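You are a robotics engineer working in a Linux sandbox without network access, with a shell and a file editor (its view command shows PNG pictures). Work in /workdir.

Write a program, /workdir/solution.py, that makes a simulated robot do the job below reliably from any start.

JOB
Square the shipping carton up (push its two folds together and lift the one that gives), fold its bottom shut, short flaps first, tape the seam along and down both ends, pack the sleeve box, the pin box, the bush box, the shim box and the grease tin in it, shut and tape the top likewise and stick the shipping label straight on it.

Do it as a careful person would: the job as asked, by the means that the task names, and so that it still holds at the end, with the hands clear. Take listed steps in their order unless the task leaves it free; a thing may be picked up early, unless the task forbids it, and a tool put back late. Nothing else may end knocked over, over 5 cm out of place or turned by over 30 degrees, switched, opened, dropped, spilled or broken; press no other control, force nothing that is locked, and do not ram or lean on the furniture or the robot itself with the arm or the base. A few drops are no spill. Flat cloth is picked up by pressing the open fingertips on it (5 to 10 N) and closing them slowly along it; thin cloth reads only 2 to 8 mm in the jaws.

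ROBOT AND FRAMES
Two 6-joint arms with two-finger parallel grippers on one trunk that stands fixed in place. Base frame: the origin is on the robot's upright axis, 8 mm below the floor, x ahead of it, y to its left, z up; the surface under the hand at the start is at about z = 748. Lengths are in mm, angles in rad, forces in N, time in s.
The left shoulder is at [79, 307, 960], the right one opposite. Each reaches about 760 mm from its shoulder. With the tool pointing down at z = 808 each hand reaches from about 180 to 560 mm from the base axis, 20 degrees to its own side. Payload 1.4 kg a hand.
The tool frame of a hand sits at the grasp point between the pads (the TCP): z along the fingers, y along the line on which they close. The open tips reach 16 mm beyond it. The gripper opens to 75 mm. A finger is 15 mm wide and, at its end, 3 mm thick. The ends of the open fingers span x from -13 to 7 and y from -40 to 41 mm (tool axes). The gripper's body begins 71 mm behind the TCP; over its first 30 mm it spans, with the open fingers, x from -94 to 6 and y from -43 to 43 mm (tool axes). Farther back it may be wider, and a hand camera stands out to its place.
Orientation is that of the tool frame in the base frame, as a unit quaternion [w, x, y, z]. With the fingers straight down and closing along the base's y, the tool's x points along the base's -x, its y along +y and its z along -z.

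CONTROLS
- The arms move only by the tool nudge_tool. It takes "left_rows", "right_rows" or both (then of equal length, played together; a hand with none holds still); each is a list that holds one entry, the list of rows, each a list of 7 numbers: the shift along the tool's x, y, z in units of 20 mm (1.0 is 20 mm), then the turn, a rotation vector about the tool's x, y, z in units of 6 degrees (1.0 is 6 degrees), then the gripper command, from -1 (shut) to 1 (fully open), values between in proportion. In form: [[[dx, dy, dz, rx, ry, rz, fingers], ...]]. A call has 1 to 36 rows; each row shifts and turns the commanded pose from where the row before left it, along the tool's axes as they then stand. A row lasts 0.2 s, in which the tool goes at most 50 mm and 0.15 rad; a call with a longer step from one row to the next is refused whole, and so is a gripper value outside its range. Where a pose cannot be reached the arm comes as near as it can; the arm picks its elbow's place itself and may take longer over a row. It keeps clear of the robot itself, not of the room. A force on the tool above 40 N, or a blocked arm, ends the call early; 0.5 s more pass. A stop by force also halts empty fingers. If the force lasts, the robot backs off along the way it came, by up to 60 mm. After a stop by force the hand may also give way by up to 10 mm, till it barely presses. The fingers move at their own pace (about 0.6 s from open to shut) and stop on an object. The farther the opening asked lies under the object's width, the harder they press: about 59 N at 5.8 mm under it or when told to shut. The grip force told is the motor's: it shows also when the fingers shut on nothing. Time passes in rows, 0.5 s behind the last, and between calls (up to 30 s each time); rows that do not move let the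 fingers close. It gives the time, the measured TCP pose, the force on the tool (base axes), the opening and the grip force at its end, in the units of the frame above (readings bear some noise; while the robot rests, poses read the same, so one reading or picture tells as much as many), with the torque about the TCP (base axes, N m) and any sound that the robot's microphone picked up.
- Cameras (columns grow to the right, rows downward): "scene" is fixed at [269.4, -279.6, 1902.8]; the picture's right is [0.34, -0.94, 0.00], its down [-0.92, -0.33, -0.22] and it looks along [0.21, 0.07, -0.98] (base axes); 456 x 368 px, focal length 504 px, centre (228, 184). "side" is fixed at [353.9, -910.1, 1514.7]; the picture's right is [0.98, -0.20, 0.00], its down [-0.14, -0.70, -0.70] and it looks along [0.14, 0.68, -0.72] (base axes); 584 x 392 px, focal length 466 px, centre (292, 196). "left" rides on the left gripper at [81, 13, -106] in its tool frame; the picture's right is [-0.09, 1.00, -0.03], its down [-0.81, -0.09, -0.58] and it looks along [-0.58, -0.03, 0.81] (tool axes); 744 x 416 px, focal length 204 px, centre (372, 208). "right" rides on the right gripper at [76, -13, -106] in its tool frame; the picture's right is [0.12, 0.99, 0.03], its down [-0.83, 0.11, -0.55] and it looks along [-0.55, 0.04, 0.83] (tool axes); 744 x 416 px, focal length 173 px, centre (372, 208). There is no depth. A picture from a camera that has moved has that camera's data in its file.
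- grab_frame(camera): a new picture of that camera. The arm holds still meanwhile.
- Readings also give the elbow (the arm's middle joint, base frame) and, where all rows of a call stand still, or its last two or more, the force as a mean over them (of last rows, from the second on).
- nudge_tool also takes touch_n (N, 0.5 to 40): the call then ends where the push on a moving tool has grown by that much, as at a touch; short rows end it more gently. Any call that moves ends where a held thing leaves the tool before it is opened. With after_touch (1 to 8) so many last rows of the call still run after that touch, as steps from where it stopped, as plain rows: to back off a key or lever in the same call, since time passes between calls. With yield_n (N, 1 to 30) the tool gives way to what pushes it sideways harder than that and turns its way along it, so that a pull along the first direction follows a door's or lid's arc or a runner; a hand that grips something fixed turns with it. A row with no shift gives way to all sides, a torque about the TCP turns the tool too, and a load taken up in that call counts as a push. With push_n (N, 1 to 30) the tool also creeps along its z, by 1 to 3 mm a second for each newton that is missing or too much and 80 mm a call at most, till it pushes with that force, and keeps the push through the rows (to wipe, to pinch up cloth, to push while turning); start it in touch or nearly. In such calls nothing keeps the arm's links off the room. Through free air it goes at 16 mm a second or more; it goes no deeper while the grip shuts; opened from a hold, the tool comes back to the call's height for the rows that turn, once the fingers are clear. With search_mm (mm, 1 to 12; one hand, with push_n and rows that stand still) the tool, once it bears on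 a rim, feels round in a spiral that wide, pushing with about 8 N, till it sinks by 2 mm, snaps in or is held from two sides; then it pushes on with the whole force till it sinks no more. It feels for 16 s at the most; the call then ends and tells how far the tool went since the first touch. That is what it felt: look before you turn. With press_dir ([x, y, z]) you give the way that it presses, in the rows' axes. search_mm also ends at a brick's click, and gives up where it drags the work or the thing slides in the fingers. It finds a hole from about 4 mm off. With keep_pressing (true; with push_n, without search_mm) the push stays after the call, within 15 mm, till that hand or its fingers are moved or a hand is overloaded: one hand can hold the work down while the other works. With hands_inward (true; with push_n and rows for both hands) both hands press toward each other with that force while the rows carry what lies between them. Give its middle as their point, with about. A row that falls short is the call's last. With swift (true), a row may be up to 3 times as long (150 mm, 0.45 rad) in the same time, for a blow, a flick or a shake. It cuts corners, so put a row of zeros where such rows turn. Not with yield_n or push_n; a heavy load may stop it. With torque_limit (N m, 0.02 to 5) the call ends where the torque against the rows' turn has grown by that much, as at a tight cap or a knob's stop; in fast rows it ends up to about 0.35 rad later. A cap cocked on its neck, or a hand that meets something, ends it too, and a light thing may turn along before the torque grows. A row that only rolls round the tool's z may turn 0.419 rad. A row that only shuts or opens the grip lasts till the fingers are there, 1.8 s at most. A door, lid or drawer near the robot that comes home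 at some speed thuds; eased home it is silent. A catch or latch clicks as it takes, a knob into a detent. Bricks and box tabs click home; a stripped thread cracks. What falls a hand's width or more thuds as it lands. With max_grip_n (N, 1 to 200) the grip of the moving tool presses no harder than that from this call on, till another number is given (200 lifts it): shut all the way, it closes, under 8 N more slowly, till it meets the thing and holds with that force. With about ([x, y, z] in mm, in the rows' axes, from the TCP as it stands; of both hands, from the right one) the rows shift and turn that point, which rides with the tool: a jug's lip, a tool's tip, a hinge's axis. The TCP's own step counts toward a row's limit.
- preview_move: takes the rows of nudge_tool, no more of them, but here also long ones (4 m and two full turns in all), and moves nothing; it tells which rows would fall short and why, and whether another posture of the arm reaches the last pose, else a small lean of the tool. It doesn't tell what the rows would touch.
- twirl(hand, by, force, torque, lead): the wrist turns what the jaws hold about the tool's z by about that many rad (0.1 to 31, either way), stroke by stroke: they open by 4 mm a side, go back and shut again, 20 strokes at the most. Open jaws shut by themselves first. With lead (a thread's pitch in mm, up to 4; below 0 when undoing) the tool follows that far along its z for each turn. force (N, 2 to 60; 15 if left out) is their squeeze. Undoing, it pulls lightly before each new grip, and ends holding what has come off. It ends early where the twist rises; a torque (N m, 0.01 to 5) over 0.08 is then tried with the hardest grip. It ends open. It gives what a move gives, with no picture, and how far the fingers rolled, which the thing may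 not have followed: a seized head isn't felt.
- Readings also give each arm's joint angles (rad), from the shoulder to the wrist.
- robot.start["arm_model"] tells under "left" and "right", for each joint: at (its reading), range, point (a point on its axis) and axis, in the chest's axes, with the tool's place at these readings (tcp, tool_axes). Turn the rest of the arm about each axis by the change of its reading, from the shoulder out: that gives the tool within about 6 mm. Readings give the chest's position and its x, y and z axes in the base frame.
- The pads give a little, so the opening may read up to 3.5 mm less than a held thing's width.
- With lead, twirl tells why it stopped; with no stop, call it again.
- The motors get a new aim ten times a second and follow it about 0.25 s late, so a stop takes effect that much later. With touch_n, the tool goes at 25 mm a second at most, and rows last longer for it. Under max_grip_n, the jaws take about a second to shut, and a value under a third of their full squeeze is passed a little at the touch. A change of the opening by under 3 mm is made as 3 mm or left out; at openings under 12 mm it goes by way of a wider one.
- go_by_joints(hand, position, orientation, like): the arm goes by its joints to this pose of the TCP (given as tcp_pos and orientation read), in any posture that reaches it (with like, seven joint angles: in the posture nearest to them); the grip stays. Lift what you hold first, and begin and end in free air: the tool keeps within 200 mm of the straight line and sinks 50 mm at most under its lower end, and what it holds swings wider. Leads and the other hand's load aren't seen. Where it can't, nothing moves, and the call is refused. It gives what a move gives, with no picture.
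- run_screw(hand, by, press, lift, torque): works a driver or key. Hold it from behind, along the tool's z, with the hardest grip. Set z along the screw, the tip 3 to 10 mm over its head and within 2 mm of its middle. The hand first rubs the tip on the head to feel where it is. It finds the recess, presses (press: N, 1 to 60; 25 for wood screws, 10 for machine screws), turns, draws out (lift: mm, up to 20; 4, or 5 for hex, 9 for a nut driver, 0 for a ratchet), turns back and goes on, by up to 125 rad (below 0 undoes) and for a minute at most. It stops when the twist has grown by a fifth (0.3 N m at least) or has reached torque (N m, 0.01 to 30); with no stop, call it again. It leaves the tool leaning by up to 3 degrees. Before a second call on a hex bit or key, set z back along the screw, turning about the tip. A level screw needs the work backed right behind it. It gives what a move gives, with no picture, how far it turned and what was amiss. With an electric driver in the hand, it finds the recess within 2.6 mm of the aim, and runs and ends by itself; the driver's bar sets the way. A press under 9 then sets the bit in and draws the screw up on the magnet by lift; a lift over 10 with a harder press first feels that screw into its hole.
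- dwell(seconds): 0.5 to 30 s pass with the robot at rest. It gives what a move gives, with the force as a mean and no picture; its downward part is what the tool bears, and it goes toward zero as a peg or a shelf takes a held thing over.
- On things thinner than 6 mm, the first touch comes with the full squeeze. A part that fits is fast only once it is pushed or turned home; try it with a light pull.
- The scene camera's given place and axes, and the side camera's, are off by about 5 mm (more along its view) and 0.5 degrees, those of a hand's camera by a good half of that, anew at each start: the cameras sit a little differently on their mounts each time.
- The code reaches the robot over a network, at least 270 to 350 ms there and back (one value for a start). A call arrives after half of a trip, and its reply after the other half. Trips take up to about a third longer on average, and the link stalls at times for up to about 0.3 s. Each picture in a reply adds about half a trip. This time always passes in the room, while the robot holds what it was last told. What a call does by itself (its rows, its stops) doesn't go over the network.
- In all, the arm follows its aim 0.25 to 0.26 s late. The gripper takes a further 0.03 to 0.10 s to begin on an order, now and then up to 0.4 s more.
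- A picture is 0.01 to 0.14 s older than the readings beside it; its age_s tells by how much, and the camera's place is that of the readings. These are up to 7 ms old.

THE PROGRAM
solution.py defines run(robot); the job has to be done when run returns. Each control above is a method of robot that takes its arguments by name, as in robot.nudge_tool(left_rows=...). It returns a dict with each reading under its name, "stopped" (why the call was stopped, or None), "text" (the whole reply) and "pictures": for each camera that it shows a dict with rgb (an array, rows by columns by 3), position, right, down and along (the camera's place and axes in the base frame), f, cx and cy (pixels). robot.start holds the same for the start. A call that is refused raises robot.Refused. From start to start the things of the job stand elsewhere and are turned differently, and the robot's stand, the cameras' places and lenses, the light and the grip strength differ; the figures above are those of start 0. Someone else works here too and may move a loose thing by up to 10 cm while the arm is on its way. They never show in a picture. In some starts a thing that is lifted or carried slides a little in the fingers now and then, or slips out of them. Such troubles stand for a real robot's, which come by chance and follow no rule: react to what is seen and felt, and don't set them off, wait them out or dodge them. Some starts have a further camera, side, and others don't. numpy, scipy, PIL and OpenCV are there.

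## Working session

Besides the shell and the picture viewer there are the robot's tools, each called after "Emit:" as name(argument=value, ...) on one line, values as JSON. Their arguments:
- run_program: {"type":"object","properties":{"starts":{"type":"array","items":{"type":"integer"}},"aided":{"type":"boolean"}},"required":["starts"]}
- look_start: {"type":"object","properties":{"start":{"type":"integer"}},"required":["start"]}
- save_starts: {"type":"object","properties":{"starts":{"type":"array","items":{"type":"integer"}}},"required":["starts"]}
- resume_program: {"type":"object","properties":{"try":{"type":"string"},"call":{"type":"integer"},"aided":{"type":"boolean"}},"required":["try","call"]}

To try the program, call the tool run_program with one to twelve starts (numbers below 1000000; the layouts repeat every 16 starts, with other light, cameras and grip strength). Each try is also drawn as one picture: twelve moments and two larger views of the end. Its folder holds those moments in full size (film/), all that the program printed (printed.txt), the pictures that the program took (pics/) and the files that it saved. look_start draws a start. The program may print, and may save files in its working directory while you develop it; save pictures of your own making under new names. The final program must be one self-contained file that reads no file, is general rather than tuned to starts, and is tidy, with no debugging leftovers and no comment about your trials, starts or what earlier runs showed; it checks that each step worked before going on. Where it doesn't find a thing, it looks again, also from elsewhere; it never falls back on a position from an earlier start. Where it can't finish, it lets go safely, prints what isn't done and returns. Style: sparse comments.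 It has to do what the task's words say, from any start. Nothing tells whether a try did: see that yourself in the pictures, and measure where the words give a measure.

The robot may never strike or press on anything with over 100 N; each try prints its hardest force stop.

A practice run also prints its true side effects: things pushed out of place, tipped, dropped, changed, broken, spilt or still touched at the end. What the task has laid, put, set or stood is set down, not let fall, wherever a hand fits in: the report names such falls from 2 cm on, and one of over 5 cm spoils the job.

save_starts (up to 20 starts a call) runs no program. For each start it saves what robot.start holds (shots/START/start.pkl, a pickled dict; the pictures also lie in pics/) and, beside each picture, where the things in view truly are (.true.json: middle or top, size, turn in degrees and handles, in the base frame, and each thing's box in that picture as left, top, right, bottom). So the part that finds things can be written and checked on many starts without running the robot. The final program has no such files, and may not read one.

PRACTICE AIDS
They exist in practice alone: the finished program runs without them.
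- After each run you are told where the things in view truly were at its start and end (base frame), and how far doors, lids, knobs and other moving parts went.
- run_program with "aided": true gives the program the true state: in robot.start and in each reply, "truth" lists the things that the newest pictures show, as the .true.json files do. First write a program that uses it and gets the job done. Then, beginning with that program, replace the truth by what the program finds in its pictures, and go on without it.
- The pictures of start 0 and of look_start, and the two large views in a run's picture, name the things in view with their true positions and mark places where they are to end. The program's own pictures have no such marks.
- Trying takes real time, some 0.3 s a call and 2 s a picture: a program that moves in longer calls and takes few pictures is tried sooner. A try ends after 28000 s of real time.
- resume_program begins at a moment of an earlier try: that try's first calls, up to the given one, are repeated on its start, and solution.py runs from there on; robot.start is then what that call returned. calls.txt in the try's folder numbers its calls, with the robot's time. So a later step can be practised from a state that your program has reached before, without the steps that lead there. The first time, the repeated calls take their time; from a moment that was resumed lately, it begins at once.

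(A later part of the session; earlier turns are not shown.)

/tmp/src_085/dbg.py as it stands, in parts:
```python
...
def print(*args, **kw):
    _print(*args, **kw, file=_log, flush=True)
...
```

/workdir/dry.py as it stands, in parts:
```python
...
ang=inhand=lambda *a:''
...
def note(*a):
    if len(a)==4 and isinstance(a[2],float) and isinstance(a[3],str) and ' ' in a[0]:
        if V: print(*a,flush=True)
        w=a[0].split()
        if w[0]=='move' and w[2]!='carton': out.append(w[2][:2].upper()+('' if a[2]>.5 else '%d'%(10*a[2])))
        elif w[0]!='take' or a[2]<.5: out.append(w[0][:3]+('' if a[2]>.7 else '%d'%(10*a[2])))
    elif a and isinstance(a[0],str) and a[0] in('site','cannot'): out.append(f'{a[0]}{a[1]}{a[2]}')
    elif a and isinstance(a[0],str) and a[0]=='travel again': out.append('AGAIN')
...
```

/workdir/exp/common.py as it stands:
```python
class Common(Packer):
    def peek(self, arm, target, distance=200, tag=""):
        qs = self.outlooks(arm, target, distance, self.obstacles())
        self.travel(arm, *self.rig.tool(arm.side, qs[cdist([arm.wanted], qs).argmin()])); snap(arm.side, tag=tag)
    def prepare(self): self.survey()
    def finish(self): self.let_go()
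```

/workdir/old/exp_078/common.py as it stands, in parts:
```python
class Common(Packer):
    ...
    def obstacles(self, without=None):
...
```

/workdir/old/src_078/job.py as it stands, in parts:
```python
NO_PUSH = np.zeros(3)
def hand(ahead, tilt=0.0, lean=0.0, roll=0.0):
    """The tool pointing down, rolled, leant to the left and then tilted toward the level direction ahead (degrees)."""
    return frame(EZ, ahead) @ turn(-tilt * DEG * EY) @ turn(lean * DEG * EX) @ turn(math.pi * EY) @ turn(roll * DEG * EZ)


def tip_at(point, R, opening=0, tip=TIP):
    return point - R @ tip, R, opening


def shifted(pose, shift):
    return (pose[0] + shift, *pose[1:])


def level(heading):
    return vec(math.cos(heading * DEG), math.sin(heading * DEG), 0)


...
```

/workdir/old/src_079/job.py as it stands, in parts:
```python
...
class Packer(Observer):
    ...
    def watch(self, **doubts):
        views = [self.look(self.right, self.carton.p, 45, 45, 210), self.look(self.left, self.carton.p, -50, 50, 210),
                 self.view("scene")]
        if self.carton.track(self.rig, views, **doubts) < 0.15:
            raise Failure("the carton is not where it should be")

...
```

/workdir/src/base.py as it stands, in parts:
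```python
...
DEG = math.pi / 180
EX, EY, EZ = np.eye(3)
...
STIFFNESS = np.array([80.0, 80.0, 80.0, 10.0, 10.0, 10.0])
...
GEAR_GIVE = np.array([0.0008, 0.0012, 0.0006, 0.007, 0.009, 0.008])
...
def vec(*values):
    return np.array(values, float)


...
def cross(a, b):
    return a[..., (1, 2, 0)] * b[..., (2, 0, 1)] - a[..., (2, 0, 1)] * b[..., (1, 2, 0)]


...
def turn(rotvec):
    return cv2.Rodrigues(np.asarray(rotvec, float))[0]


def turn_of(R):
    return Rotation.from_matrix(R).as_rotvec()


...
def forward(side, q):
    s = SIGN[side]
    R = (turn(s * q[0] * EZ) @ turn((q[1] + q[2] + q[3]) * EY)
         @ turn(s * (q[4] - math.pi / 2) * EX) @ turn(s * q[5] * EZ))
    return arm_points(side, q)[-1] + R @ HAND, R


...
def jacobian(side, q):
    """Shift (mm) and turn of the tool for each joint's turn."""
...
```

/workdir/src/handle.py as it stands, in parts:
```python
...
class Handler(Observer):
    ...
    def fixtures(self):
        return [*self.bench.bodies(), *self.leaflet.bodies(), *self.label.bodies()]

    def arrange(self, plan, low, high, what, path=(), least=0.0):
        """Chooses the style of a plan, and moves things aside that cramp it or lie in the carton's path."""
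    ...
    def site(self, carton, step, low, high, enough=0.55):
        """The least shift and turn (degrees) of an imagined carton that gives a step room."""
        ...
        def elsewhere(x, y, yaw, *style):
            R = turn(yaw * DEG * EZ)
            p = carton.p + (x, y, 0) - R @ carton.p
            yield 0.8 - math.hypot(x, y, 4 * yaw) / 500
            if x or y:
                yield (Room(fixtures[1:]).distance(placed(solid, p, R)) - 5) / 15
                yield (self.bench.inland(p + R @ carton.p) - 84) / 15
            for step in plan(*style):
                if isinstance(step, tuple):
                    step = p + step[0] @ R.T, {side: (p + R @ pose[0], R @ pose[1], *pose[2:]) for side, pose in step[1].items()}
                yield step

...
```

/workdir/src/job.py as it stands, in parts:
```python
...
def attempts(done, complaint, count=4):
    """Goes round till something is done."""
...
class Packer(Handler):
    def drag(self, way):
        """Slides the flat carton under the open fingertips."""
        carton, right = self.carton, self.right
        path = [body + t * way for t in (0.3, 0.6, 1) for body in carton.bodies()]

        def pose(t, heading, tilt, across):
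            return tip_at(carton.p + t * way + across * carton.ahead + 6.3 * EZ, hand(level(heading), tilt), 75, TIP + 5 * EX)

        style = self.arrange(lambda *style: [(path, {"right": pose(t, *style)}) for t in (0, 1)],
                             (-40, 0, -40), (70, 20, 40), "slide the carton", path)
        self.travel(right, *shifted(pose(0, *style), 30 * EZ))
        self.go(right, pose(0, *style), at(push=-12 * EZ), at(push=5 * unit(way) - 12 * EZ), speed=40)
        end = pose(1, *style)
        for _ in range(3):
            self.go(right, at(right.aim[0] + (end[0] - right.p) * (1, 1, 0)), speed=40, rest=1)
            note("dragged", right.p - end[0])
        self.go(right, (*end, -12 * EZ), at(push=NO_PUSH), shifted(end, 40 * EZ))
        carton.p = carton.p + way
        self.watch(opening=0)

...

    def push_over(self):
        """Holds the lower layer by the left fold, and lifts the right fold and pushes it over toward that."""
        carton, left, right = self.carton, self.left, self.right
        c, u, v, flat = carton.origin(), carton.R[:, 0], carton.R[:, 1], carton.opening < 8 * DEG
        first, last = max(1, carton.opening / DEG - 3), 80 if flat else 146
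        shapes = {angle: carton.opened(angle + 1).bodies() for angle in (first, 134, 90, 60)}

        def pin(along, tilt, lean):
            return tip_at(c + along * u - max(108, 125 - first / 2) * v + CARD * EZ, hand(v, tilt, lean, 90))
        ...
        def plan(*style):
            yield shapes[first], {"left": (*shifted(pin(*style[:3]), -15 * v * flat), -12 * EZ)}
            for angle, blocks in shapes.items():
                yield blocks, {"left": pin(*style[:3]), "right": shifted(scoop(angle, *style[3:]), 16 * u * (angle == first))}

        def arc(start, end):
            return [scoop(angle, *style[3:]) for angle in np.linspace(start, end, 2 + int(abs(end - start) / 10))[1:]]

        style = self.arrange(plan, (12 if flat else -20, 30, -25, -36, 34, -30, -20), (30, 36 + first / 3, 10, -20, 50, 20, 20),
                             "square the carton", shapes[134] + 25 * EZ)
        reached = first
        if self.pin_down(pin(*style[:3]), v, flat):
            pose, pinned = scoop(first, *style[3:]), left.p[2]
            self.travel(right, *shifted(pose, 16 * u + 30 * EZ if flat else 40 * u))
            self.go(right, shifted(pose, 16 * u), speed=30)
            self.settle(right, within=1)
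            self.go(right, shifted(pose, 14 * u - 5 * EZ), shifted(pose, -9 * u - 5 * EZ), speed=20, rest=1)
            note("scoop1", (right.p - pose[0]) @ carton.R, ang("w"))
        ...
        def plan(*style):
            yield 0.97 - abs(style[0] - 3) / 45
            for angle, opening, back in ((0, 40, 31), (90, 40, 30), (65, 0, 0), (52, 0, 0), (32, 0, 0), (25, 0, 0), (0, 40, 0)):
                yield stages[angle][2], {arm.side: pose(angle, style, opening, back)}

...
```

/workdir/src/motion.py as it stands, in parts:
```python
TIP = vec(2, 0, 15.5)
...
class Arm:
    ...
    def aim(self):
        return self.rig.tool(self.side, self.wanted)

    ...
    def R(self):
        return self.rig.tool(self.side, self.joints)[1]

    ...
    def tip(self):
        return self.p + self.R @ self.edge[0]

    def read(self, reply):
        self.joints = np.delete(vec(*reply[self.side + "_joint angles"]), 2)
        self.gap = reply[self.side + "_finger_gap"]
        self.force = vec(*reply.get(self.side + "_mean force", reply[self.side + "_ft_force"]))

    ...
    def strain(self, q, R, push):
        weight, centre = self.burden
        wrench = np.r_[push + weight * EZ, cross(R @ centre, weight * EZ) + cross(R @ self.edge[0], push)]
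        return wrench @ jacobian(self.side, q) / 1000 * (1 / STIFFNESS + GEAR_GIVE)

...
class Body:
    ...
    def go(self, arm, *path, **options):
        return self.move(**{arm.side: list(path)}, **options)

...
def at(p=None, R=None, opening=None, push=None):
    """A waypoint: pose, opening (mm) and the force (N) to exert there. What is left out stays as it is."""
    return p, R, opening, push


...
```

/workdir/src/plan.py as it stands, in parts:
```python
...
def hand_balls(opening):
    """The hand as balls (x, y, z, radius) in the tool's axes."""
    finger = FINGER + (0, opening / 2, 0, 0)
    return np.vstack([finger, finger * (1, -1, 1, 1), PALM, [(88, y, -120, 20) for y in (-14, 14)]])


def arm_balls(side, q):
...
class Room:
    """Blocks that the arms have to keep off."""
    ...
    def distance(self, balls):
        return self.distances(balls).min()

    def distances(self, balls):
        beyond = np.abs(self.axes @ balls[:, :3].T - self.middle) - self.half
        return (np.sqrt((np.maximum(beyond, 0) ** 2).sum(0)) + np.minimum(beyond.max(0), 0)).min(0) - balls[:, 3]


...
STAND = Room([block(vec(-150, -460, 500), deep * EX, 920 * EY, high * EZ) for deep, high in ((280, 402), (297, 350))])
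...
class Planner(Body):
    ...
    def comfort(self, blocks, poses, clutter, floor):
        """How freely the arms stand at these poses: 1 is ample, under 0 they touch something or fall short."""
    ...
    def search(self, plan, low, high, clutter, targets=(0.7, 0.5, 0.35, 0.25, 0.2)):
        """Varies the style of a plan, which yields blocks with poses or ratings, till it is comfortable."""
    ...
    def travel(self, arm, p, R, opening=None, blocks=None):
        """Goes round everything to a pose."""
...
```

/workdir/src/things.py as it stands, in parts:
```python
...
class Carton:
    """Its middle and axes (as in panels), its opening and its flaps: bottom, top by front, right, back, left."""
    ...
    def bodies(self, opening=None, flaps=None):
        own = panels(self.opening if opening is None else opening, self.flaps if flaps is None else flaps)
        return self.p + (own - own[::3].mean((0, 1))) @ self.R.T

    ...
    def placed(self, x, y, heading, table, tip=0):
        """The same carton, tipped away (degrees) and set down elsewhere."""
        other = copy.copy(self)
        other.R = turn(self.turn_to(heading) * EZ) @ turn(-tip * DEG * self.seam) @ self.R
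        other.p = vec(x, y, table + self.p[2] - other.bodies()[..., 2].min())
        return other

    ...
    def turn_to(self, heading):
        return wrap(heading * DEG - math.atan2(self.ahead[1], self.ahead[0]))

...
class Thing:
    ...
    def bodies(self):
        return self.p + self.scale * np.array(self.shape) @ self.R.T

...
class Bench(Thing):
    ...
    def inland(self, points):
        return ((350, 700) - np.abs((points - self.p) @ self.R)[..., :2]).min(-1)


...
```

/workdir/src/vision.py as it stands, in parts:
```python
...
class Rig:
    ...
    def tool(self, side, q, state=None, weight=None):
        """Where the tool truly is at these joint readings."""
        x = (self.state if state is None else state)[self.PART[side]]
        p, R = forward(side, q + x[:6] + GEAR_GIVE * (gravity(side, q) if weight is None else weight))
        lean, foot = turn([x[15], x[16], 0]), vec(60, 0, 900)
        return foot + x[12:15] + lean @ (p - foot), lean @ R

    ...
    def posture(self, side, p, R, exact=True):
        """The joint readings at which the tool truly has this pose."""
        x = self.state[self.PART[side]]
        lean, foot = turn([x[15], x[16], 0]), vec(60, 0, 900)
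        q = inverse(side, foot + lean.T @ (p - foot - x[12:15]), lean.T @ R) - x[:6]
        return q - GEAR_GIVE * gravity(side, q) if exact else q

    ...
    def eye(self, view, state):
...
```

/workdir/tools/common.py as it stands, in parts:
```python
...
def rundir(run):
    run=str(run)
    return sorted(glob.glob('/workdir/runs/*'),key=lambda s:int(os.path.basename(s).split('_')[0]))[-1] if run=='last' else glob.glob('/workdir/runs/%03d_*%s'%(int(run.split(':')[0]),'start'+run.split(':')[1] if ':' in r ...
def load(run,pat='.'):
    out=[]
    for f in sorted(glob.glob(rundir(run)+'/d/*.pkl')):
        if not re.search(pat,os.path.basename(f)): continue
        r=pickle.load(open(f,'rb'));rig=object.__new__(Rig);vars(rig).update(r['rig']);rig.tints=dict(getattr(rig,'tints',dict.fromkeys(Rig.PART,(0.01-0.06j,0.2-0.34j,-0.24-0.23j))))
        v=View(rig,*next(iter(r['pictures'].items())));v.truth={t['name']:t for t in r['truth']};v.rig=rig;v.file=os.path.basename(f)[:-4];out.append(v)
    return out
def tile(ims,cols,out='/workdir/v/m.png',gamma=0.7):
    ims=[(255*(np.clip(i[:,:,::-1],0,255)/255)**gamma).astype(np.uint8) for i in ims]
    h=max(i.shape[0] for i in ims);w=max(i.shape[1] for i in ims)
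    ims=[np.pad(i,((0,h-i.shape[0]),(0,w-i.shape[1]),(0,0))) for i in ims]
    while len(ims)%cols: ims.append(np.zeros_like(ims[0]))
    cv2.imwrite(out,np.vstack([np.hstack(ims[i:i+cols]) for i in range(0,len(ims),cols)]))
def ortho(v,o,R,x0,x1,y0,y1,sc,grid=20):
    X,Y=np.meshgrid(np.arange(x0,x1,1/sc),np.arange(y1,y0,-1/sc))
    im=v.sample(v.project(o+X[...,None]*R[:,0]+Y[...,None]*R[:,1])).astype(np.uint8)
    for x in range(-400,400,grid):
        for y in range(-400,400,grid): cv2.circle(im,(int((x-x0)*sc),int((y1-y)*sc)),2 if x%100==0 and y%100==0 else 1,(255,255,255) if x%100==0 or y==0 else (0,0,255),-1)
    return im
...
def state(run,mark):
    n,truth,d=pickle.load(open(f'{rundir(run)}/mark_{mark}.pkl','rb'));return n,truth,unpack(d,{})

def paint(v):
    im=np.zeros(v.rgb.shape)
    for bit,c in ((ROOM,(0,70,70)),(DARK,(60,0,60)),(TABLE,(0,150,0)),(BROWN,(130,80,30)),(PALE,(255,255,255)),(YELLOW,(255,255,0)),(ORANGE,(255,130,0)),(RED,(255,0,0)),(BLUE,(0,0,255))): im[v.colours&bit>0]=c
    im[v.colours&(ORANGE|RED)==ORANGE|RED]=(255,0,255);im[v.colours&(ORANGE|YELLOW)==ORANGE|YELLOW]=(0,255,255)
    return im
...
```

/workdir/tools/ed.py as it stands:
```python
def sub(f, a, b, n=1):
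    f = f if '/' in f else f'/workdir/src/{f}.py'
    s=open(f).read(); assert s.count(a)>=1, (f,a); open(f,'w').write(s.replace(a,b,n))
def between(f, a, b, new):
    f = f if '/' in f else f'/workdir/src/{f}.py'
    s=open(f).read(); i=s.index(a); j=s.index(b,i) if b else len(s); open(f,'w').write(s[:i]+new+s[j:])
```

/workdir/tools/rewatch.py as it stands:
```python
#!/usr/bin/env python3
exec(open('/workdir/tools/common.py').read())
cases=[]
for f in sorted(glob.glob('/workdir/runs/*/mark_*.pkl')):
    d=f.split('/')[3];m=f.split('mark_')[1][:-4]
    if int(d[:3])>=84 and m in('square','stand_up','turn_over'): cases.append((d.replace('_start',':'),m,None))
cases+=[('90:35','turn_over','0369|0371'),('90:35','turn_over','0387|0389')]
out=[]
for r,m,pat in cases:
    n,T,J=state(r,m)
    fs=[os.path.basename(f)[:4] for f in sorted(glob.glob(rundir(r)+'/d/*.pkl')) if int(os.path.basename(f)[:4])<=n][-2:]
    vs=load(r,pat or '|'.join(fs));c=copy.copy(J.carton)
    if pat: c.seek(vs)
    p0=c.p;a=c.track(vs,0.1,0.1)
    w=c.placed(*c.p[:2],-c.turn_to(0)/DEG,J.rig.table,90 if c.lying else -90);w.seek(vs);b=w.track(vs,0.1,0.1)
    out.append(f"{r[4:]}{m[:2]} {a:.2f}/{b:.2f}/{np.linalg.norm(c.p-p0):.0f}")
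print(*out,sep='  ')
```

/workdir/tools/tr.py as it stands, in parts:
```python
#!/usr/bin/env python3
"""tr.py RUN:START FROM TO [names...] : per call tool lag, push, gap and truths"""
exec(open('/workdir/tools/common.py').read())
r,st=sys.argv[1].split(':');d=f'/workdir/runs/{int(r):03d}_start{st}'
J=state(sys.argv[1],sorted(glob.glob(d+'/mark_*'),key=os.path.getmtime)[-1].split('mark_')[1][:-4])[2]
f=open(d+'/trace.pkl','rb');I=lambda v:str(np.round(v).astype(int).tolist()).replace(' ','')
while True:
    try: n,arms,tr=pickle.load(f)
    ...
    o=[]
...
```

```bash
cd /workdir && for d in runs/08[4-9]* runs/09*; do grep -h -A2 "^square the\|^scoop1" $d/log.txt | grep -v "pin\|^--" | head -4 | sed 's/ in \[.*//; s/square the carton//' | tr -s ' ' | tr '\n' ' ' | cut -c1-230 | sed "s|^|$(basename $d) |"; echo; done | grep scoop1
cat > /tmp/o.py <<'E'
exec(open('/workdir/tools/common.py').read())
J=state('96:46','fail')[2]
vs=load('96:46','0118|0120')
ims=[]
for v in vs:
    im=ortho(v,vec(0,0,J.rig.table),np.eye(3),260,460,-400,-200,2.5);ims.append(im)
tile(ims,2)
E
python3 /tmp/o.py
```

```text
084_start24  [ 2.6 37.5 -3.5 -28. 44.1 -5. 0. ] 0.91  scoop1 [ 3.9 4. -2.1] w=2.0 scoop2 [ 14.5 5.7 -12. ] w=17.8 w=135.0 
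085_start29  [-17.4 30.3 -20.1 -35.1 38.8 -14.9 -20. ] 0.48 0.48 1l ball[-4, 34, -81]@[286, -220, 835] | 0.52 1 arms | 0.54 0l stand scoop1 [-1.5 0.6 -1.3] w=2.0 scoop2 [ 0.3 0.7 -2.2] w=2.0 w=2.0 
085_start40  [ 2.2 37.8 -3.2 -28. 44.4 -5. 0. ] 0.91  scoop1 [2.5 3.6 0.3] w=2.0 scoop2 [13.1 4.3 -7.4] w=19.6 w=135.0 
086_start32  [-20. 35.1 -19.9 -36. 43.1 -10.5 -20. ] 0.91  table [ 9. -21.7 -2.6] scoop1 [ 6.2 -3.2 -0.1] w=2.0 scoop2 [ 16.5 -0.9 -18.8] w=15.6 
086_start33  [-20. 34.2 -24.9 -36. 38.7 -30. 6.6] 0.57 0.67 1 arms | 0.69 0l stand | 0.69 1l stand table [ 1.6 -24.5 -2.1] scoop1 [ 9.1 1.1 -0.8] w=2.0 scoop2 [21.6 10.1 -9. ] w=2.0 
086_start34  [ -4.3 35.1 -2.4 -27.1 44.8 7.6 0. ] 1.0  table [ 1. -21.4 -5.2] scoop1 [ 3.3 3.3 -2.2] w=2.0 scoop2 [10.7 5.6 -8.7] w=20.6 
089_start35  [ 12. 36.3 -25. -35. 35.7 -28.3 15.8] 0.57 0.57 1l J3 | 0.57 2l J3 | 0.57 3l J3 scoop1 [6.9 1.9 2.3] w=2.0  8 -0.4 [11.4 0.9 -7.5] w=4.9  18 -0.1 [15.1 2.3 -7.1] w=13.8 
089_start37  [ 30. 31.4 1.5 -20. 34. -2.1 5.9] 0.75  scoop1 [ 0.4 2.6 -1.3] w=2.0  8 -0.3 [ 5.5 -0. -9.4] w=2.0  18 -1.3 [11.2 0.3 -8.5] w=2.0 
091_start36  [ 12. 36.3 -25. -34.6 46.3 -30. 20. ] 0.8   [ 12. 36.3 -25. -33. 48.4 -30. 20. ] 0.76  scoop1 [4.9 3.4 1.5] w=2.4  8 -0.8 [ 8.6 0.8 -5.8] w=6.6 
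091_start38  [ 14. 36.3 -25. -34.8 39.4 -14.1 -19. ] 0.9  scoop1 [5.8 2.2 0.4] w=2.0  8 0.5 [10.9 1.6 -3.8] w=7.1  18 0.5 [15.1 1.6 -9.7] w=13.2 
091_start39  [ 25.3 31. -10.2 -25.6 44.9 -30. 14.6] 0.88  scoop1 [5.8 2.9 1. ] w=2.0  8 -0.5 [ 9.7 0.4 -8.5] w=5.2  18 -0.4 [13.6 1.7 -9.1] w=13.4 
092_start41  [ 21.2 30. -7.7 -33.7 34. -6.1 -3.3] 0.72  scoop1 [3.5 2.2 0.7] w=2.0  8 -0.3 [ 8.4 0.6 -8.6] w=4.9  18 -0.1 [ 13.1 1.6 -10.1] w=13.0 
092_start42  [ 19. 32.7 -20.5 -25.3 34. -24.7 -5.2] 0.81  scoop1 [ 2.8 1.4 -0.3] w=2.0  8 0.2 [ 8.2 0.1 -7.1] w=5.7  18 0.2 [12.7 -0.3 -6.9] w=14.3 
092_start43  [ 12. 30. -25. -32.7 42. -5. -4.7] 0.44 0.44 2l ball[-4, 34, -81]@[316, -192, 838] | 0.61 2 arms | 1.07 3l ball[88, 14, -120]@[315, -91, 825] scoop1 [ 3. 1.2 -1.4] w=2.0  8 0.1 [ 8.4 1.1 -7.6] w=5.8  18 0.5 [11.8 2.2 -9.2] w=14.1
092_start44  [ 12. 36.3 -22.7 -24.1 40.3 -10.8 -20. ] 0.68  scoop1 [ 4.6 3.1 -0.9] w=2.0  8 0.4 [ 9.2 1.7 -4.9] w=7.0  18 0.3 [13.1 3.1 -7.7] w=14.5 
096_start46  [ 13.3 35.1 -9.6 -29.3 46.5 -5. -1.3] 0.91  scoop1 [-1.1 1.4 -2.3] w=3.4 watch [ 503.5 -189.8 742.7] [ 4.9 -6.7] -1.6 2.0 [-0. 0. -0. -0.] [0.94, 0.91, 0.91, 0.91, 0.1, 0.04] w=2.0  [ 14.2 35.3 -8.8 -29.1 46.5 -5. -1.1] 0.91  
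096_start47  [ 19.1 36.3 1.6 -28. 46.5 -5. 0. ] 1.0  scoop1 [2.7 3.8 1. ] w=2.0  8 0.2 [ 7.8 1.6 -6.6] w=5.9  18 0.3 [11.2 3. -7.4] w=14.0 
096_start48  [ 12.2 35.8 -25. -36. 46.4 -16.6 2.1] 0.91  scoop1 [ 5. 1.6 -0.5] w=2.1  8 -1.1 [ 9.6 0.6 -7.5] w=6.2  18 -0.2 [11.8 2.4 -7.8] w=14.8 
```

View /workdir/v/m.png

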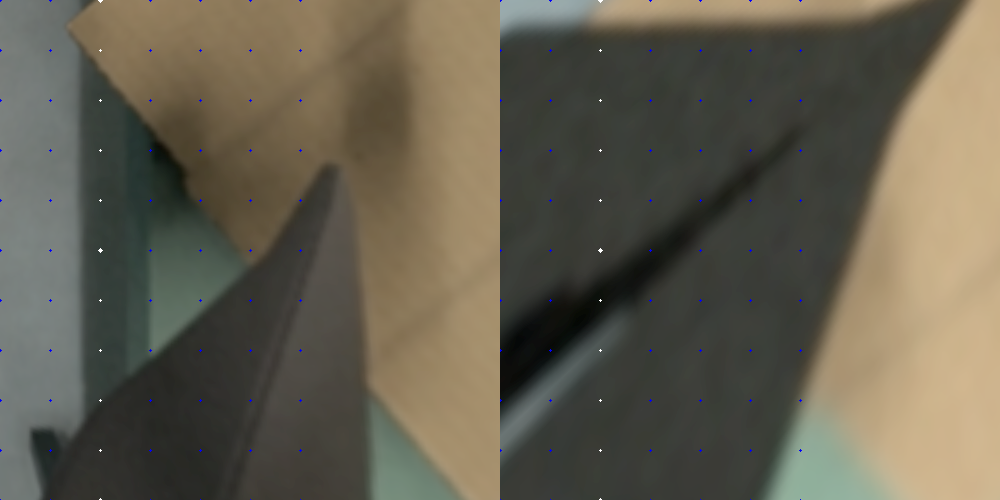

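```bash
cd /workdir && cat > /tmp/c.py <<'E'
exec(open('/workdir/tools/common.py').read())
np.set_printoptions(precision=2)
for run in '89:35 89:37 91:36 91:38 91:39 92:41 92:42 92:43 92:44 96:46 96:47 96:48'.split():
    d=rundir(run);J=state(run,'lay_out')[2];f=open(d+'/trace.pkl','rb');k=0
    while True:
        try: n,arms,tr=pickle.load(f)
        except EOFError: break
        q,w,push,gap=arms['right'];p,R=J.rig.tool('right',w);tip=p+R@(TIP-40.5*EY)
        if arms['left'][2][2]<-10 and gap>70 and abs(tip[2]-J.rig.table)<1.5:
            u=J.carton.R[:,0];Jc=jacobian('right',q);Jt=Jc[:3]+np.cross(Jc[3:].T,tip-p).T
            C=Jt@np.diag((1/STIFFNESS+GEAR_GIVE)/1000)@Jt.T;B=np.array([u,np.cross(EZ,u),EZ]);C=B@C@B.T
            K=np.linalg.inv(C[np.ix_([0,2],[0,2])])
            print(run,n,q,'Cuu %.1f Cuz %.1f Czz %.1f mu* %.2f Kuu %.2f Kuu3 %.2f'%(C[0,0],C[0,2],C[2,2],-C[2,2]/C[0,2],K[0,0],np.linalg.inv(C)[0,0]));k+=1
            if run!='96:46': break
E
python3 /tmp/c.py | awk 'NR<=10 || NR%4==0'
```

```text
89:35 119 [-0.84  1.15  0.98  1.08  0.96 -0.01] Cuu 7.5 Cuz -1.0 Czz 3.9 mu* 3.85 Kuu 0.14 Kuu3 0.15
89:37 75 [-0.28  1.02  1.23  1.12  1.   -0.26] Cuu 6.1 Cuz -1.3 Czz 3.3 mu* 2.58 Kuu 0.18 Kuu3 0.18
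91:36 165 [-0.88  1.17  1.11  0.92  0.75  0.18] Cuu 6.4 Cuz -1.4 Czz 4.6 mu* 3.31 Kuu 0.17 Kuu3 0.19
91:38 65 [-0.3   1.23  0.78  1.26  0.87 -0.61] Cuu 7.1 Cuz -0.9 Czz 4.1 mu* 4.57 Kuu 0.14 Kuu3 0.15
91:39 92 [-0.6   1.09  1.26  0.93  0.79  0.13] Cuu 6.0 Cuz -1.6 Czz 4.1 mu* 2.63 Kuu 0.18 Kuu3 0.21
92:41 123 [-0.27  1.17  0.94  1.26  1.04 -0.61] Cuu 7.1 Cuz -0.8 Czz 3.5 mu* 4.10 Kuu 0.15 Kuu3 0.15
92:42 135 [-0.44  1.25  0.75  1.3   1.   -0.33] Cuu 7.4 Cuz -0.9 Czz 3.8 mu* 4.25 Kuu 0.14 Kuu3 0.14
92:43 127 [-0.73  1.07  1.2   1.19  0.96 -0.69] Cuu 6.6 Cuz -1.3 Czz 3.4 mu* 2.52 Kuu 0.16 Kuu3 0.17
92:44 130 [-0.75  0.96  1.35  0.98  0.89 -0.71] Cuu 6.7 Cuz -0.9 Czz 3.2 mu* 3.48 Kuu 0.16 Kuu3 0.17
96:46 109 [-0.41  0.46  2.67 -0.45  0.88  0.73] Cuu 3.3 Cuz -2.3 Czz 2.3 mu* 0.99 Kuu 1.00 Kuu3 1.07
96:46 135 [-0.4   0.46  2.68 -0.48  0.9   0.75] Cuu 3.4 Cuz -2.4 Czz 2.3 mu* 0.98 Kuu 1.02 Kuu3 1.07
96:46 162 [-0.41  0.47  2.69 -0.49  0.91  0.78] Cuu 3.4 Cuz -2.3 Czz 2.3 mu* 0.97 Kuu 1.05 Kuu3 1.09
96:46 189 [-0.4   0.46  2.71 -0.54  0.94  0.82] Cuu 3.4 Cuz -2.4 Czz 2.3 mu* 0.97 Kuu 1.11 Kuu3 1.12
96:46 241 [-0.4   0.47  2.72 -0.59  0.95  0.88] Cuu 3.4 Cuz -2.5 Czz 2.4 mu* 0.98 Kuu 1.15 Kuu3 1.15
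96:46 269 [-0.47  0.55  2.5  -0.21  0.81  0.78] Cuu 3.0 Cuz -2.1 Czz 2.5 mu* 1.24 Kuu 0.76 Kuu3 0.90
96:46 299 [-0.47  0.56  2.48 -0.18  0.81  0.76] Cuu 3.0 Cuz -2.0 Czz 2.6 mu* 1.25 Kuu 0.75 Kuu3 0.87
96:46 330 [-0.48  0.56  2.46 -0.19  0.81  0.76] Cuu 3.0 Cuz -2.1 Czz 2.6 mu* 1.26 Kuu 0.76 Kuu3 0.84
96:46 358 [-0.5   0.63  2.35 -0.02  0.73  0.67] Cuu 2.8 Cuz -1.9 Czz 2.9 mu* 1.50 Kuu 0.66 Kuu3 0.77
96:48 146 [-0.83  1.19  0.96  1.23  0.78 -0.23] Cuu 6.0 Cuz -1.7 Czz 4.3 mu* 2.60 Kuu 0.19 Kuu3 0.20
```

```bash
cd /workdir && cat > /tmp/c.py <<'E'
exec(open('/workdir/tools/common.py').read())
DB=pickle.load(open('/workdir/v/db.pkl','rb'))
for L in range(16):
    c=Carton(*DB[L]['carton']);t=DB[L]['things']
    print(L,c.p[:2].round(),round(-c.turn_to(0)/DEG),'edge',round(t['table'][0][0]-350),'leaf',t['leaflet'][0][:2].round(),'label',t['label'][0][:2].round(),'gun',t['tape gun'][0][:2].round(),round(turn_of(t['tape gun'][1])[2]/DEG))
J=state('96:45','fail')[2];J.__class__=Packer
J.rehearsing=True
try: J.push_over()
except Rehearsal as r: plan,low,high=r.args
style=[12,30,-15.9,-36,41.1,-5,-20]
for st in plan(*style):
    print(round(J.comfort(*st,np.array(J.fixtures()),-9),2),round(J.comfort(*st,np.array(J.obstacles(J.carton)),-9),2))
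print(np.round(J.search(plan,low,high,J.fixtures()),2).tolist())
p,R,o,push=next(plan(*style))[1]['left'];q=J.rig.posture('left',p,R);s=J.left.strain(q,R,push);print(q.round(2).tolist(),s.round(2).tolist())
h,l=placed(hand_balls(0),*forward('left',q+s)),arm_balls('left',q+s);print(STAND.distance(h)-3,STAND.distances(l[7:-1])-28,l[7:-1])
E
OMP_NUM_THREADS=1 python3 /tmp/c.py
```

```text
0 [ 507. -381.] -22 edge 298 leaf [ 726. -349.] label [618. -21.] gun [ 506. -649.] -47
1 [ 372. -269.] -12 edge 192 leaf [ 634. -337.] label [517.  45.] gun [ 396. -552.] 16
2 [ 425. -188.] -21 edge 261 leaf [ 683. -242.] label [599.  92.] gun [ 448. -542.] 54
3 [ 466. -364.] -6 edge 287 leaf [ 757. -310.] label [621. -55.] gun [ 481. -671.] 1
4 [ 497. -351.] -13 edge 368 leaf [ 792. -300.] label [689.  29.] gun [ 586. -604.] -3
5 [ 353. -151.] 5 edge 240 leaf [688. -47.] label [432. 133.] gun [ 538. -469.] -28
6 [ 523. -166.] 10 edge 334 leaf [ 759. -201.] label [667. 138.] gun [ 536. -492.] -20
7 [ 421. -246.] 1 edge 233 leaf [ 640. -166.] label [575. 121.] gun [ 434. -537.] -33
8 [ 509. -175.] -15 edge 349 leaf [ 791. -199.] label [732. 102.] gun [ 645. -532.] 38
9 [ 529. -272.] 14 edge 306 leaf [ 740. -136.] label [579.  40.] gun [ 569. -534.] 48
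10 [ 475. -285.] 12 edge 271 leaf [ 696. -284.] label [599.  51.] gun [ 466. -590.] 57
11 [ 441. -398.] -9 edge 241 leaf [ 630. -366.] label [613. -49.] gun [ 454. -723.] 38
12 [ 492. -343.] -18 edge 264 leaf [ 685. -385.] label [605. -46.] gun [ 438. -686.] 40
13 [ 325. -353.] 4 edge 220 leaf [ 632. -351.] label [522.  -1.] gun [ 472. -681.] -13
14 [ 492. -185.] -49 edge 314 leaf [ 749. -286.] label [691.  65.] gun [ 514. -564.] 57
15 [ 488. -244.] -15 edge 281 leaf [ 707. -159.] label [561.  33.] gun [ 562. -586.] 40
-0.18 -0.18
0.3 0.3
0.31 0.31
0.31 0.31
0.31 0.31
[-0.18, 12.0, 30.0, -15.87, -36.0, 41.12, -5.0, -20.0]
[1.3, 1.36, 0.62, 0.67, 2.03, -0.34] [0.0, 0.09, 0.05, 0.09, -0.11, 0.03]
17.367133680543013 [77.1 57.3 39.1 23.4 11.9  6.5  8.8 11.4 20.1 -0.3] [[ 145.3   -1.9 1042.3   36. ]
 [ 154.8  -35.3 1020.8   36. ]
 [ 164.2  -68.7  999.2   36. ]
 [ 173.6 -102.1  977.7   36. ]
 [ 183.1 -135.5  956.2   36. ]
 [ 192.5 -168.9  934.7   36. ]
 [ 202.  -202.3  913.1   36. ]
 [ 213.3 -242.5  885.8   36. ]
 [ 224.7 -282.7  858.5   30. ]
 [ 204.5 -211.3  877.3   36. ]]
```

```bash
cd /workdir && cat > /tmp/e.py <<'E'
exec(open('/workdir/tools/ed.py').read())
between('job','    def drag(self, way):','    def push_over(self):','''    def drag(self, way, yaw):
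        """Slides and turns (degrees) the flat carton under the open fingertips."""
        carton, right = self.carton, self.right
        path = [carton.p + t * way + (body - carton.p) @ turn(t * yaw * DEG * EZ).T for t in (0.3, 0.6, 1) for body in carton.bodies()]
        down = -(12 + abs(yaw) / 4) * EZ

        def pose(t, heading, tilt, across):
            point = carton.p + t * way + across * turn(t * yaw * DEG * EZ) @ carton.ahead + 6.3 * EZ
            return tip_at(point, hand(level(heading + t * yaw), tilt), 75, TIP + 5 * EX)

        style = self.arrange(lambda *style: [(path, {"right": pose(t, *style)}) for t in (0, 1)],
                             (-40, 0, -40), (70, 20, 40), "slide the carton", path)
        self.travel(right, *shifted(pose(0, *style), 30 * EZ))
        pull = 5 * way / max(np.linalg.norm(way), 3 * abs(yaw))
        self.go(right, pose(0, *style), at(push=down), at(push=pull + down), speed=40)
        end = pose(1, *style)
        for _ in range(3):
            self.go(right, at(right.aim[0] + (end[0] - right.p) * (1, 1, 0), end[1]), speed=40, spin=0.15, rest=1)
            note("dragged", right.p - end[0], ang("w"))
        self.go(right, (*end, down), at(push=NO_PUSH), shifted(end, 40 * EZ))
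        before, carton.p, carton.R = copy.copy(carton), carton.p + way, turn(yaw * DEG * EZ) @ carton.R
        self.watch(before, opening=0)

    def square(self):
        carton, least = self.carton, 90.5
        for _ in attempts(lambda: carton.opening > least * DEG, "the carton does not stay square", 10):
            least -= 1.5 * (carton.opening > 80 * DEG)
            if carton.opening < 8 * DEG:
                self.lay_ready()
            self.push_over()

    def lay_ready(self):
        """Brings the flat carton where both hands reach its folds, and across the right arm, which is too stiff lengthwise."""
        carton = self.carton
        for enough in (0.5, 0.4, 0.3):
            heading = -carton.turn_to(0) / DEG
            ghost = carton.placed(*carton.p[:2], max(heading, -22), self.rig.table)
            x, y, yaw = self.site(ghost, Packer.push_over, (-100, -120, min(0, -22 - heading)), (170, 120, 15), enough)
            yaw += max(0, -22 - heading)
            if math.hypot(x, y) < 8 and abs(yaw) < 7:
                break
            self.drag(vec(x, y, 0), yaw)

''')
sub('handle','''            if x or y:
                yield (Room(fixtures[1:]).distance(placed(solid, p, R)) - 5) / 15
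                yield (self.bench.inland(p + R @ carton.p) - 84) / 15
''','''            if x or y or yaw:
                yield (Room(fixtures[1:]).distance(placed(solid, p, R)) - 5) / 15
                yield (self.bench.inland(p + R @ carton.p) - 84) / 15
''')
E
python3 /tmp/e.py; cat tools/ed.py; grep -n "def push_over" -B3 src/job.py | head; export OMP_NUM_THREADS=1; ./dry.py 96:45:lay_out 96:46:lay_out --to=stand_up -v | cut -c1-200
```

```text
def sub(f, a, b, n=1):
    f = f if '/' in f else f'/workdir/src/{f}.py'
    s=open(f).read(); assert s.count(a)>=1, (f,a); open(f,'w').write(s.replace(a,b,n))
def between(f, a, b, new):
    f = f if '/' in f else f'/workdir/src/{f}.py'
    s=open(f).read(); i=s.index(a); j=s.index(b,i) if b else len(s); open(f,'w').write(s[:i]+new+s[j:])
67-                break
68-            self.drag(vec(x, y, 0), yaw)
69-
70:    def push_over(self):
slide the carton [15. 10.  0.] 1.0 
square the carton [ 12.   31.4 -25.  -33.7  39.5   0.8  -6.9] 0.63 
square the carton [-20.   41.3 -19.8 -26.9  48.5 -25.4  15. ] 0.82 
stand the carton up [0. 0.] 0.9 
96:45:lay_out site[134.4  21.9 -20.4]0.48 sli squ6 squ sta 52c 147s cpu8
move the grease tin [ 25.3 -57.    0.   60.2 194.3  41.1] 0.85 
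move the sleeve box [ 33.5 -33.1   0.   71.6 271.2 -58.3] 0.77 
slide the carton [15. 10.  0.] 1.0 
square the carton [ 19.1  36.3   4.8 -28.   46.5  -5.    0. ] 0.9 
square the carton [  3.4  42.4  -6.6 -28.   43.4  -5.    0. ] 0.93 
stand the carton up [0. 0.] 0.9 
96:46:lay_out GR SL sli squ squ sta 74c 197s cpu2
```

```bash
cd /workdir && ./lg 096 47 | cut -c1-200 | sed -n '/== shut/,$p'; ./lg 096 47 | grep -n "gun\|guesses" | head -5; tools/tr.py 096:47 214 226 "tape gun" -l
```

```text
== shut call 201 t 478 
move the carton [79.1  0.   5.  40.5 34.5  0.   0.1] 0.97 
w=90.0 in [449, -218, 905, -50] tilt 90 [-1.7  0.4  4.4] [-5.6  5.1 -1.5]
watch [ 450.8 -212.3  865.2] [-1.2  2.7] 0.4 90.0 [51. 87. 52. 88.] [0.8, 0.77, 0.77] w=90.0 in [448, -217, 904, -50] tilt 90
move the tape gun [ 33.1   9.6  -7.8 -73.2   0.  -10.6 180. ] 0.6 
  hover 0.56 [-5.   5.7  0. ]
MISSED the fingers do not get round the tape gun
  guesses [[0.39, 0.26], [0.35, 0.1], [0.32, 0.06], [0.38, 0.13], [0.3, 0.04], [0.37, 0.18]]
  tape gun [ 626.4 -540.5 -179. ] 0.39 0.26 1.000
FAIL seal_bottom ['seal_bottom:2162', 'repeat:1286', 'seal:2153', 'repeat:1286', 'take_gun:2047', 'fetch:1477', 'repeat:1286', 'carry:1451', 'repeat:1286', 'carry:1452'] NoRoom('there is no room to mo
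== fail call 229 t 541 
9:  guesses [[0.38, 0.0], [0.45, 0.0], [0.43, 0.0], [0.5, 0.45], [0.41, 0.03], [0.39, 0.02]]
10:  tape gun [ 575.6 -583.4   38.1] 0.50 0.45 1.000
81:move the tape gun [ 33.1   9.6  -7.8 -73.2   0.  -10.6 180. ] 0.6 
83:MISSED the fingers do not get round the tape gun
84:  guesses [[0.39, 0.26], [0.35, 0.1], [0.32, 0.06], [0.38, 0.13], [0.3, 0.04], [0.37, 0.18]]
215 r[545,-629,810] lag[-2,-1,-5] g60.4 tape gun:[563,-587,766] 40/0
217 r[542,-625,787] lag[-2,-1,-2] g60.4 tape gun:[563,-587,766] 40/0
218 r[547,-625,790] lag[2,-1,1] g60.4 tape gun:[563,-587,766] 40/0
219 r[543,-621,783] lag[-2,3,-5] g60.4 tape gun:[563,-587,766] 40/0
220 r[544,-621,787] lag[-1,3,-1] g60.4 tape gun:[563,-587,766] 40/0
221 r[543,-621,786] lag[-1,3,-2] g60.4 tape gun:[563,-587,766] 40/0
222 r[546,-628,773] lag[2,-4,8] g60.4 tape gun:[562,-587,769] 40/4
223 r[545,-630,777] lag[-1,-3,4] g60.4 tape gun:[562,-586,768] 41/2
224 r[545,-630,777] lag[-1,-3,4] g60.4 tape gun:[562,-586,768] 41/2
225 r[545,-626,816] lag[-1,2,-2] g60.4 tape gun:[563,-586,766] 41/0
226 r[543,-624,815] lag[-3,3,-3] g60.4 tape gun:[563,-586,766] 41/0
```

```bash
cd /workdir && sed -n 140,258p src/vision.py; cat > /tmp/o.py <<'E'
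exec(open('/workdir/tools/common.py').read())
vs=load('96:47','022[6-9]')
print([v.file for v in vs])
tile([x for v in vs for x in (v.rgb,paint(v))],2)
E
python3 /tmp/o.py
```

```text
    """From 1 where the views show these points in one kind of colour, to -1 for the other."""
    colours = np.array([view.colours_at(view.project(points)) for view in views])
    pro = (colours & inside > 0).sum(0)
    contra = doubt * ((colours & outside > 0) & (colours & inside == 0)).sum(0)
    return ((pro - contra) / (pro + contra + 0.3)).astype(np.float32)


def match(field, grid, bodies, yaws, allowed=True):
    """The score, place and yaw at which the bodies' footprint stands out best from a field on a level grid."""
    cell = grid[0, 1, 0] - grid[0, 0, 0]
    half = int(max(np.linalg.norm(body[:, :2], axis=1).max() for body in bodies) / cell) + 5
    results = []
    for yaw in yaws:
        inner = np.zeros((2 * half + 1,) * 2, np.uint8)
        for body in bodies:
            cv2.fillConvexPoly(inner, cv2.convexHull(np.rint((body @ turn(yaw * EZ).T)[:, :2] / cell + half).astype(np.int32)), 1)
        ring = cv2.dilate(inner, np.ones((7, 7), np.uint8)) - inner
        scores = cv2.filter2D(field, -1, (2 * inner / inner.sum() - ring / ring.sum()) / 3, borderType=cv2.BORDER_CONSTANT)
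        best = np.unravel_index(np.where(allowed, scores, -1).argmax(), scores.shape)
        results.append((scores[best], *grid[best][:2], yaw))
    return max(results)


def outline(view, bodies, spacing=5):
    """Points on the common outline of convex bodies: two corners, the share between them and the normal."""
    found, hulls, first = [], [], 0
    for body in bodies:
        pixels = view.project(body)
        depth = (body - view.p) @ view.R[:, 2]
        a = cv2.convexHull(pixels.astype(np.float32), returnPoints=False)[:, 0]
        b = np.roll(a, -1)
        length = np.linalg.norm(pixels[b] - pixels[a], axis=1) + 1e-9
        normals = (pixels[b] - pixels[a])[:, ::-1] * (1, -1) / length[:, None]
        hulls.append((normals, (normals * pixels[a]).sum(1)))
        for i, j, count, normal in zip(a, b, np.minimum(length / spacing + 0.5, 40).astype(int), normals):
            if min(depth[i], depth[j]) > 5:
                found += [(first + i, first + j, (k + 0.5) / count, *normal) for k in range(count)]
        first += len(body)
    found = np.array(found).reshape(-1, 5)
    pixels = view.project(between(np.vstack(bodies), found)) + vec(0.05, 5)[:, None, None] * found[:, 3:]
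    keep = view.shows(pixels[0], 3)
    for normals, distances in hulls:
        keep &= (pixels @ normals.T - distances).max(2).min(0) > 0
    return found[keep]


def between(corners, marks):
    a, b = corners[..., marks[:, 0].astype(int), :], corners[..., marks[:, 1].astype(int), :]
    return a + marks[:, 2:3] * (b - a)


def find_edges(view, pixels, normals, reach, rim):
    """How far along each normal the nearest fitting edge lies, and whether there is one."""
    steps = np.arange(-math.ceil(reach) - 3, math.ceil(reach) + 3.1, 0.5)
    lines = pixels[:, None] + steps[:, None] * normals[:, None]
    colours, kinds = view.sample(lines), view.colours_at(lines)
    inner, outer = colours[:, :-12], colours[:, 12:]
    slope = ((colours[:, 4:-8] - colours[:, 8:-4]) * (inner - outer)).sum(2)
    slope /= np.linalg.norm(inner - outer, axis=2) + 1
    peak = (kinds[:, 1:-13] & rim[0] > 0) & (kinds[:, 13:-1] & rim[1] > 0) & (kinds[:, 13:-1] & rim[0] == 0)
    peak &= (slope[:, 1:-1] >= slope[:, :-2]) & (slope[:, 1:-1] > slope[:, 2:])
    best = (peak * slope[:, 1:-1] / (1 + (steps[7:-7] / reach) ** 2)).argmax(1)
    rows = np.arange(len(pixels))
    before, top, after = (slope[rows, best + k] for k in range(3))
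    return steps[best + 7] + 0.25 * (before - after) / np.minimum(before - 2 * top + after, -1e-3), peak[rows, best]


def fit(views, shape, guess, spread, rim, reaches, learn=False):
    """Fits the parameters of a shape, and with learn the rig's, to its outline; gives them and the share seen."""
    rig, guess = views[0].rig, np.asarray(guess, float)
    size, fixed = len(guess), len(rig.state)
    start = np.r_[rig.state, guess, np.zeros(6 * len(views))]
    prior = np.diag(np.r_[np.full(fixed, 1e-3), spread, np.ravel([SLACK[view.name in SIGN] for view in views])] ** -2.0)
    if learn:
        prior[:fixed, :fixed] = rig.weight
    x, own = start.copy(), slice(fixed, fixed + size)
    for reach in reaches:
        table = x[fixed - 1] * EZ
        bodies = [body + table for body in shape(x[own])]
        corners = np.vstack(bodies)
        motion = np.array([0 * corners + EZ] + [(np.vstack(shape(x[own] + d)) + table - corners) / 1e-4
                                                for d in 1e-4 * np.eye(size)])
        systems, seen, expected = [], 0, 1
        for k, view in enumerate(views):
            free = fixed + size + 6 * k + np.arange(6)
            part = np.arange(fixed)[rig.PART[view.name] if learn else slice(0)]
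            p, R = rig.eye(view, x)
            nudged = [rig.eye(view, x[:fixed] + 1e-5 * (np.arange(fixed) == i)) for i in part]
            twists = np.reshape([np.r_[p2 - p, (R2 @ R.T)[(2, 0, 1), (1, 2, 0)]] for p2, R2 in nudged], (-1, 6)) / 1e-5
            view.p, view.R = p + x[free[:3]], turn(x[free[3:]]) @ R
            marks = outline(view, bodies)
            if not len(marks):
                continue
            pixels = view.project(between(corners, marks))
            sides = view.colours_at(pixels + vec(-3, 3)[:, None, None] * marks[:, 3:])
            expected += 0.2 * len(marks) + 0.8 * (sides & (rim[0] | rim[1]) > 0).all(0).sum()
            miss, found = find_edges(view, pixels, marks[:, 3:], reach, rim)
            marks, miss = marks[found], miss[found]
            seen += np.sum(np.abs(miss) < 1.2)
            arm = between(corners, marks) - view.p
            d = arm @ view.R
            pull = np.c_[marks[:, 3:], -(marks[:, 3:] * d[:, :2]).sum(1) / d[:, 2]] * view.f / d[:, 2:] @ view.R.T
            by_eye = -np.c_[pull, np.cross(arm, pull)]
            J = np.c_[by_eye @ twists.T, (between(motion, marks) * pull).sum(2).T, by_eye]
            systems.append((np.r_[part, fixed - 1:fixed + size, free], J, miss))
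        step = np.zeros(len(x))
        for scale in (reach, reach / 2, reach / 4, reach / 5):
            H, g = prior.copy(), prior @ (start - x)
            for index, J, miss in systems:
                weight = 1 / (1 + ((miss - J @ step[index]) / scale) ** 2) / max(0.7, reach / 5) ** 2
                H[np.ix_(index, index)] += J.T * weight @ J
                g[index] += J.T @ (weight * miss)
            step = np.linalg.solve(H, g)
        x += step
    if learn:
        rig.state, rig.weight = x[:fixed], np.linalg.inv(np.linalg.inv(H)[:fixed, :fixed])
    for view in views:
        view.p, view.R = rig.eye(view, rig.state)
    return x[own], seen / expected
['0229_right']
```

View /workdir/v/m.png

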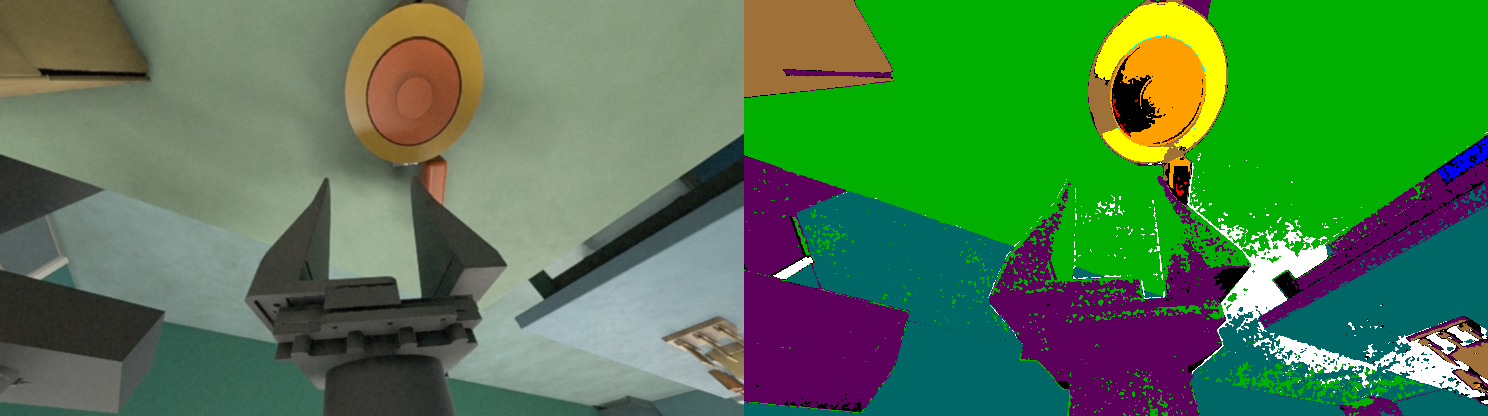

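```bash
cd /workdir && grep -h "^  \(tape gun\|shim box\|grease tin\|sleeve box\|pin box\|bush box\|label\|leaflet\) " runs/08[6-9]*/log.txt runs/09*/log.txt | awk '{print $(NF-1), $1}' | sort -n | head -14 | tr '\n' ';'; echo; grep -n "View(\|scene" src/*.py exp/common.py tools/refind.py tools/rewatch.py | cut -c1-150; cat tools/refind.py
```

```text
0.18 tape;0.20 tape;0.26 tape;0.27 shim;0.36 tape;0.37 tape;0.39 tape;0.40 tape;0.42 sleeve;0.44 tape;0.45 tape;0.46 tape;0.47 tape;0.50 tape;
src/sight.py:20:        view = View(self.rig, camera, self.robot.grab_frame(camera=camera)["pictures"][camera])
src/vision.py:26:    PART = {"left": slice(0, 17), "right": slice(17, 34), "scene": slice(34, 40)}
src/vision.py:72:        if view.name == "scene":
#!/usr/bin/env python3
"""refind.py [RUN:START..] : redo the finding of things on the calibration pictures"""
exec(open('/workdir/tools/common.py').read())
if os.environ.get('X'): exec(open(os.environ['X']).read())
runs=sys.argv[1:] or list({os.path.basename(os.path.dirname(f)).split('start')[1]:os.path.basename(os.path.dirname(f)).replace('_start',':') for f in sorted(glob.glob('/workdir/runs/*/mark_prepare.pkl')) if int(f.split('/')[3][:3])>=80}.values())
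for a in runs:
    _,T,S=state(a,'prepare');J=object.__new__(Packer);vars(J).update(vars(S));out=[]
    views=load(a)[:26]
    for v in views: v.rig=J.rig;v.p,v.R=J.rig.eye(v,J.rig.state)
    J.items=goods();J.standing=[J.carton,J.bench,J.leaflet,J.label,J.gun]
    note=lambda *a: out.append(a[3]) if a[0]==' ' else 0
    t=time.time()
    for it in J.items: J.find(it,views)
    print(a,f'{time.time()-t:.0f}s',' | '.join(out));print('    ',gauge(J,T) if T else '')
```

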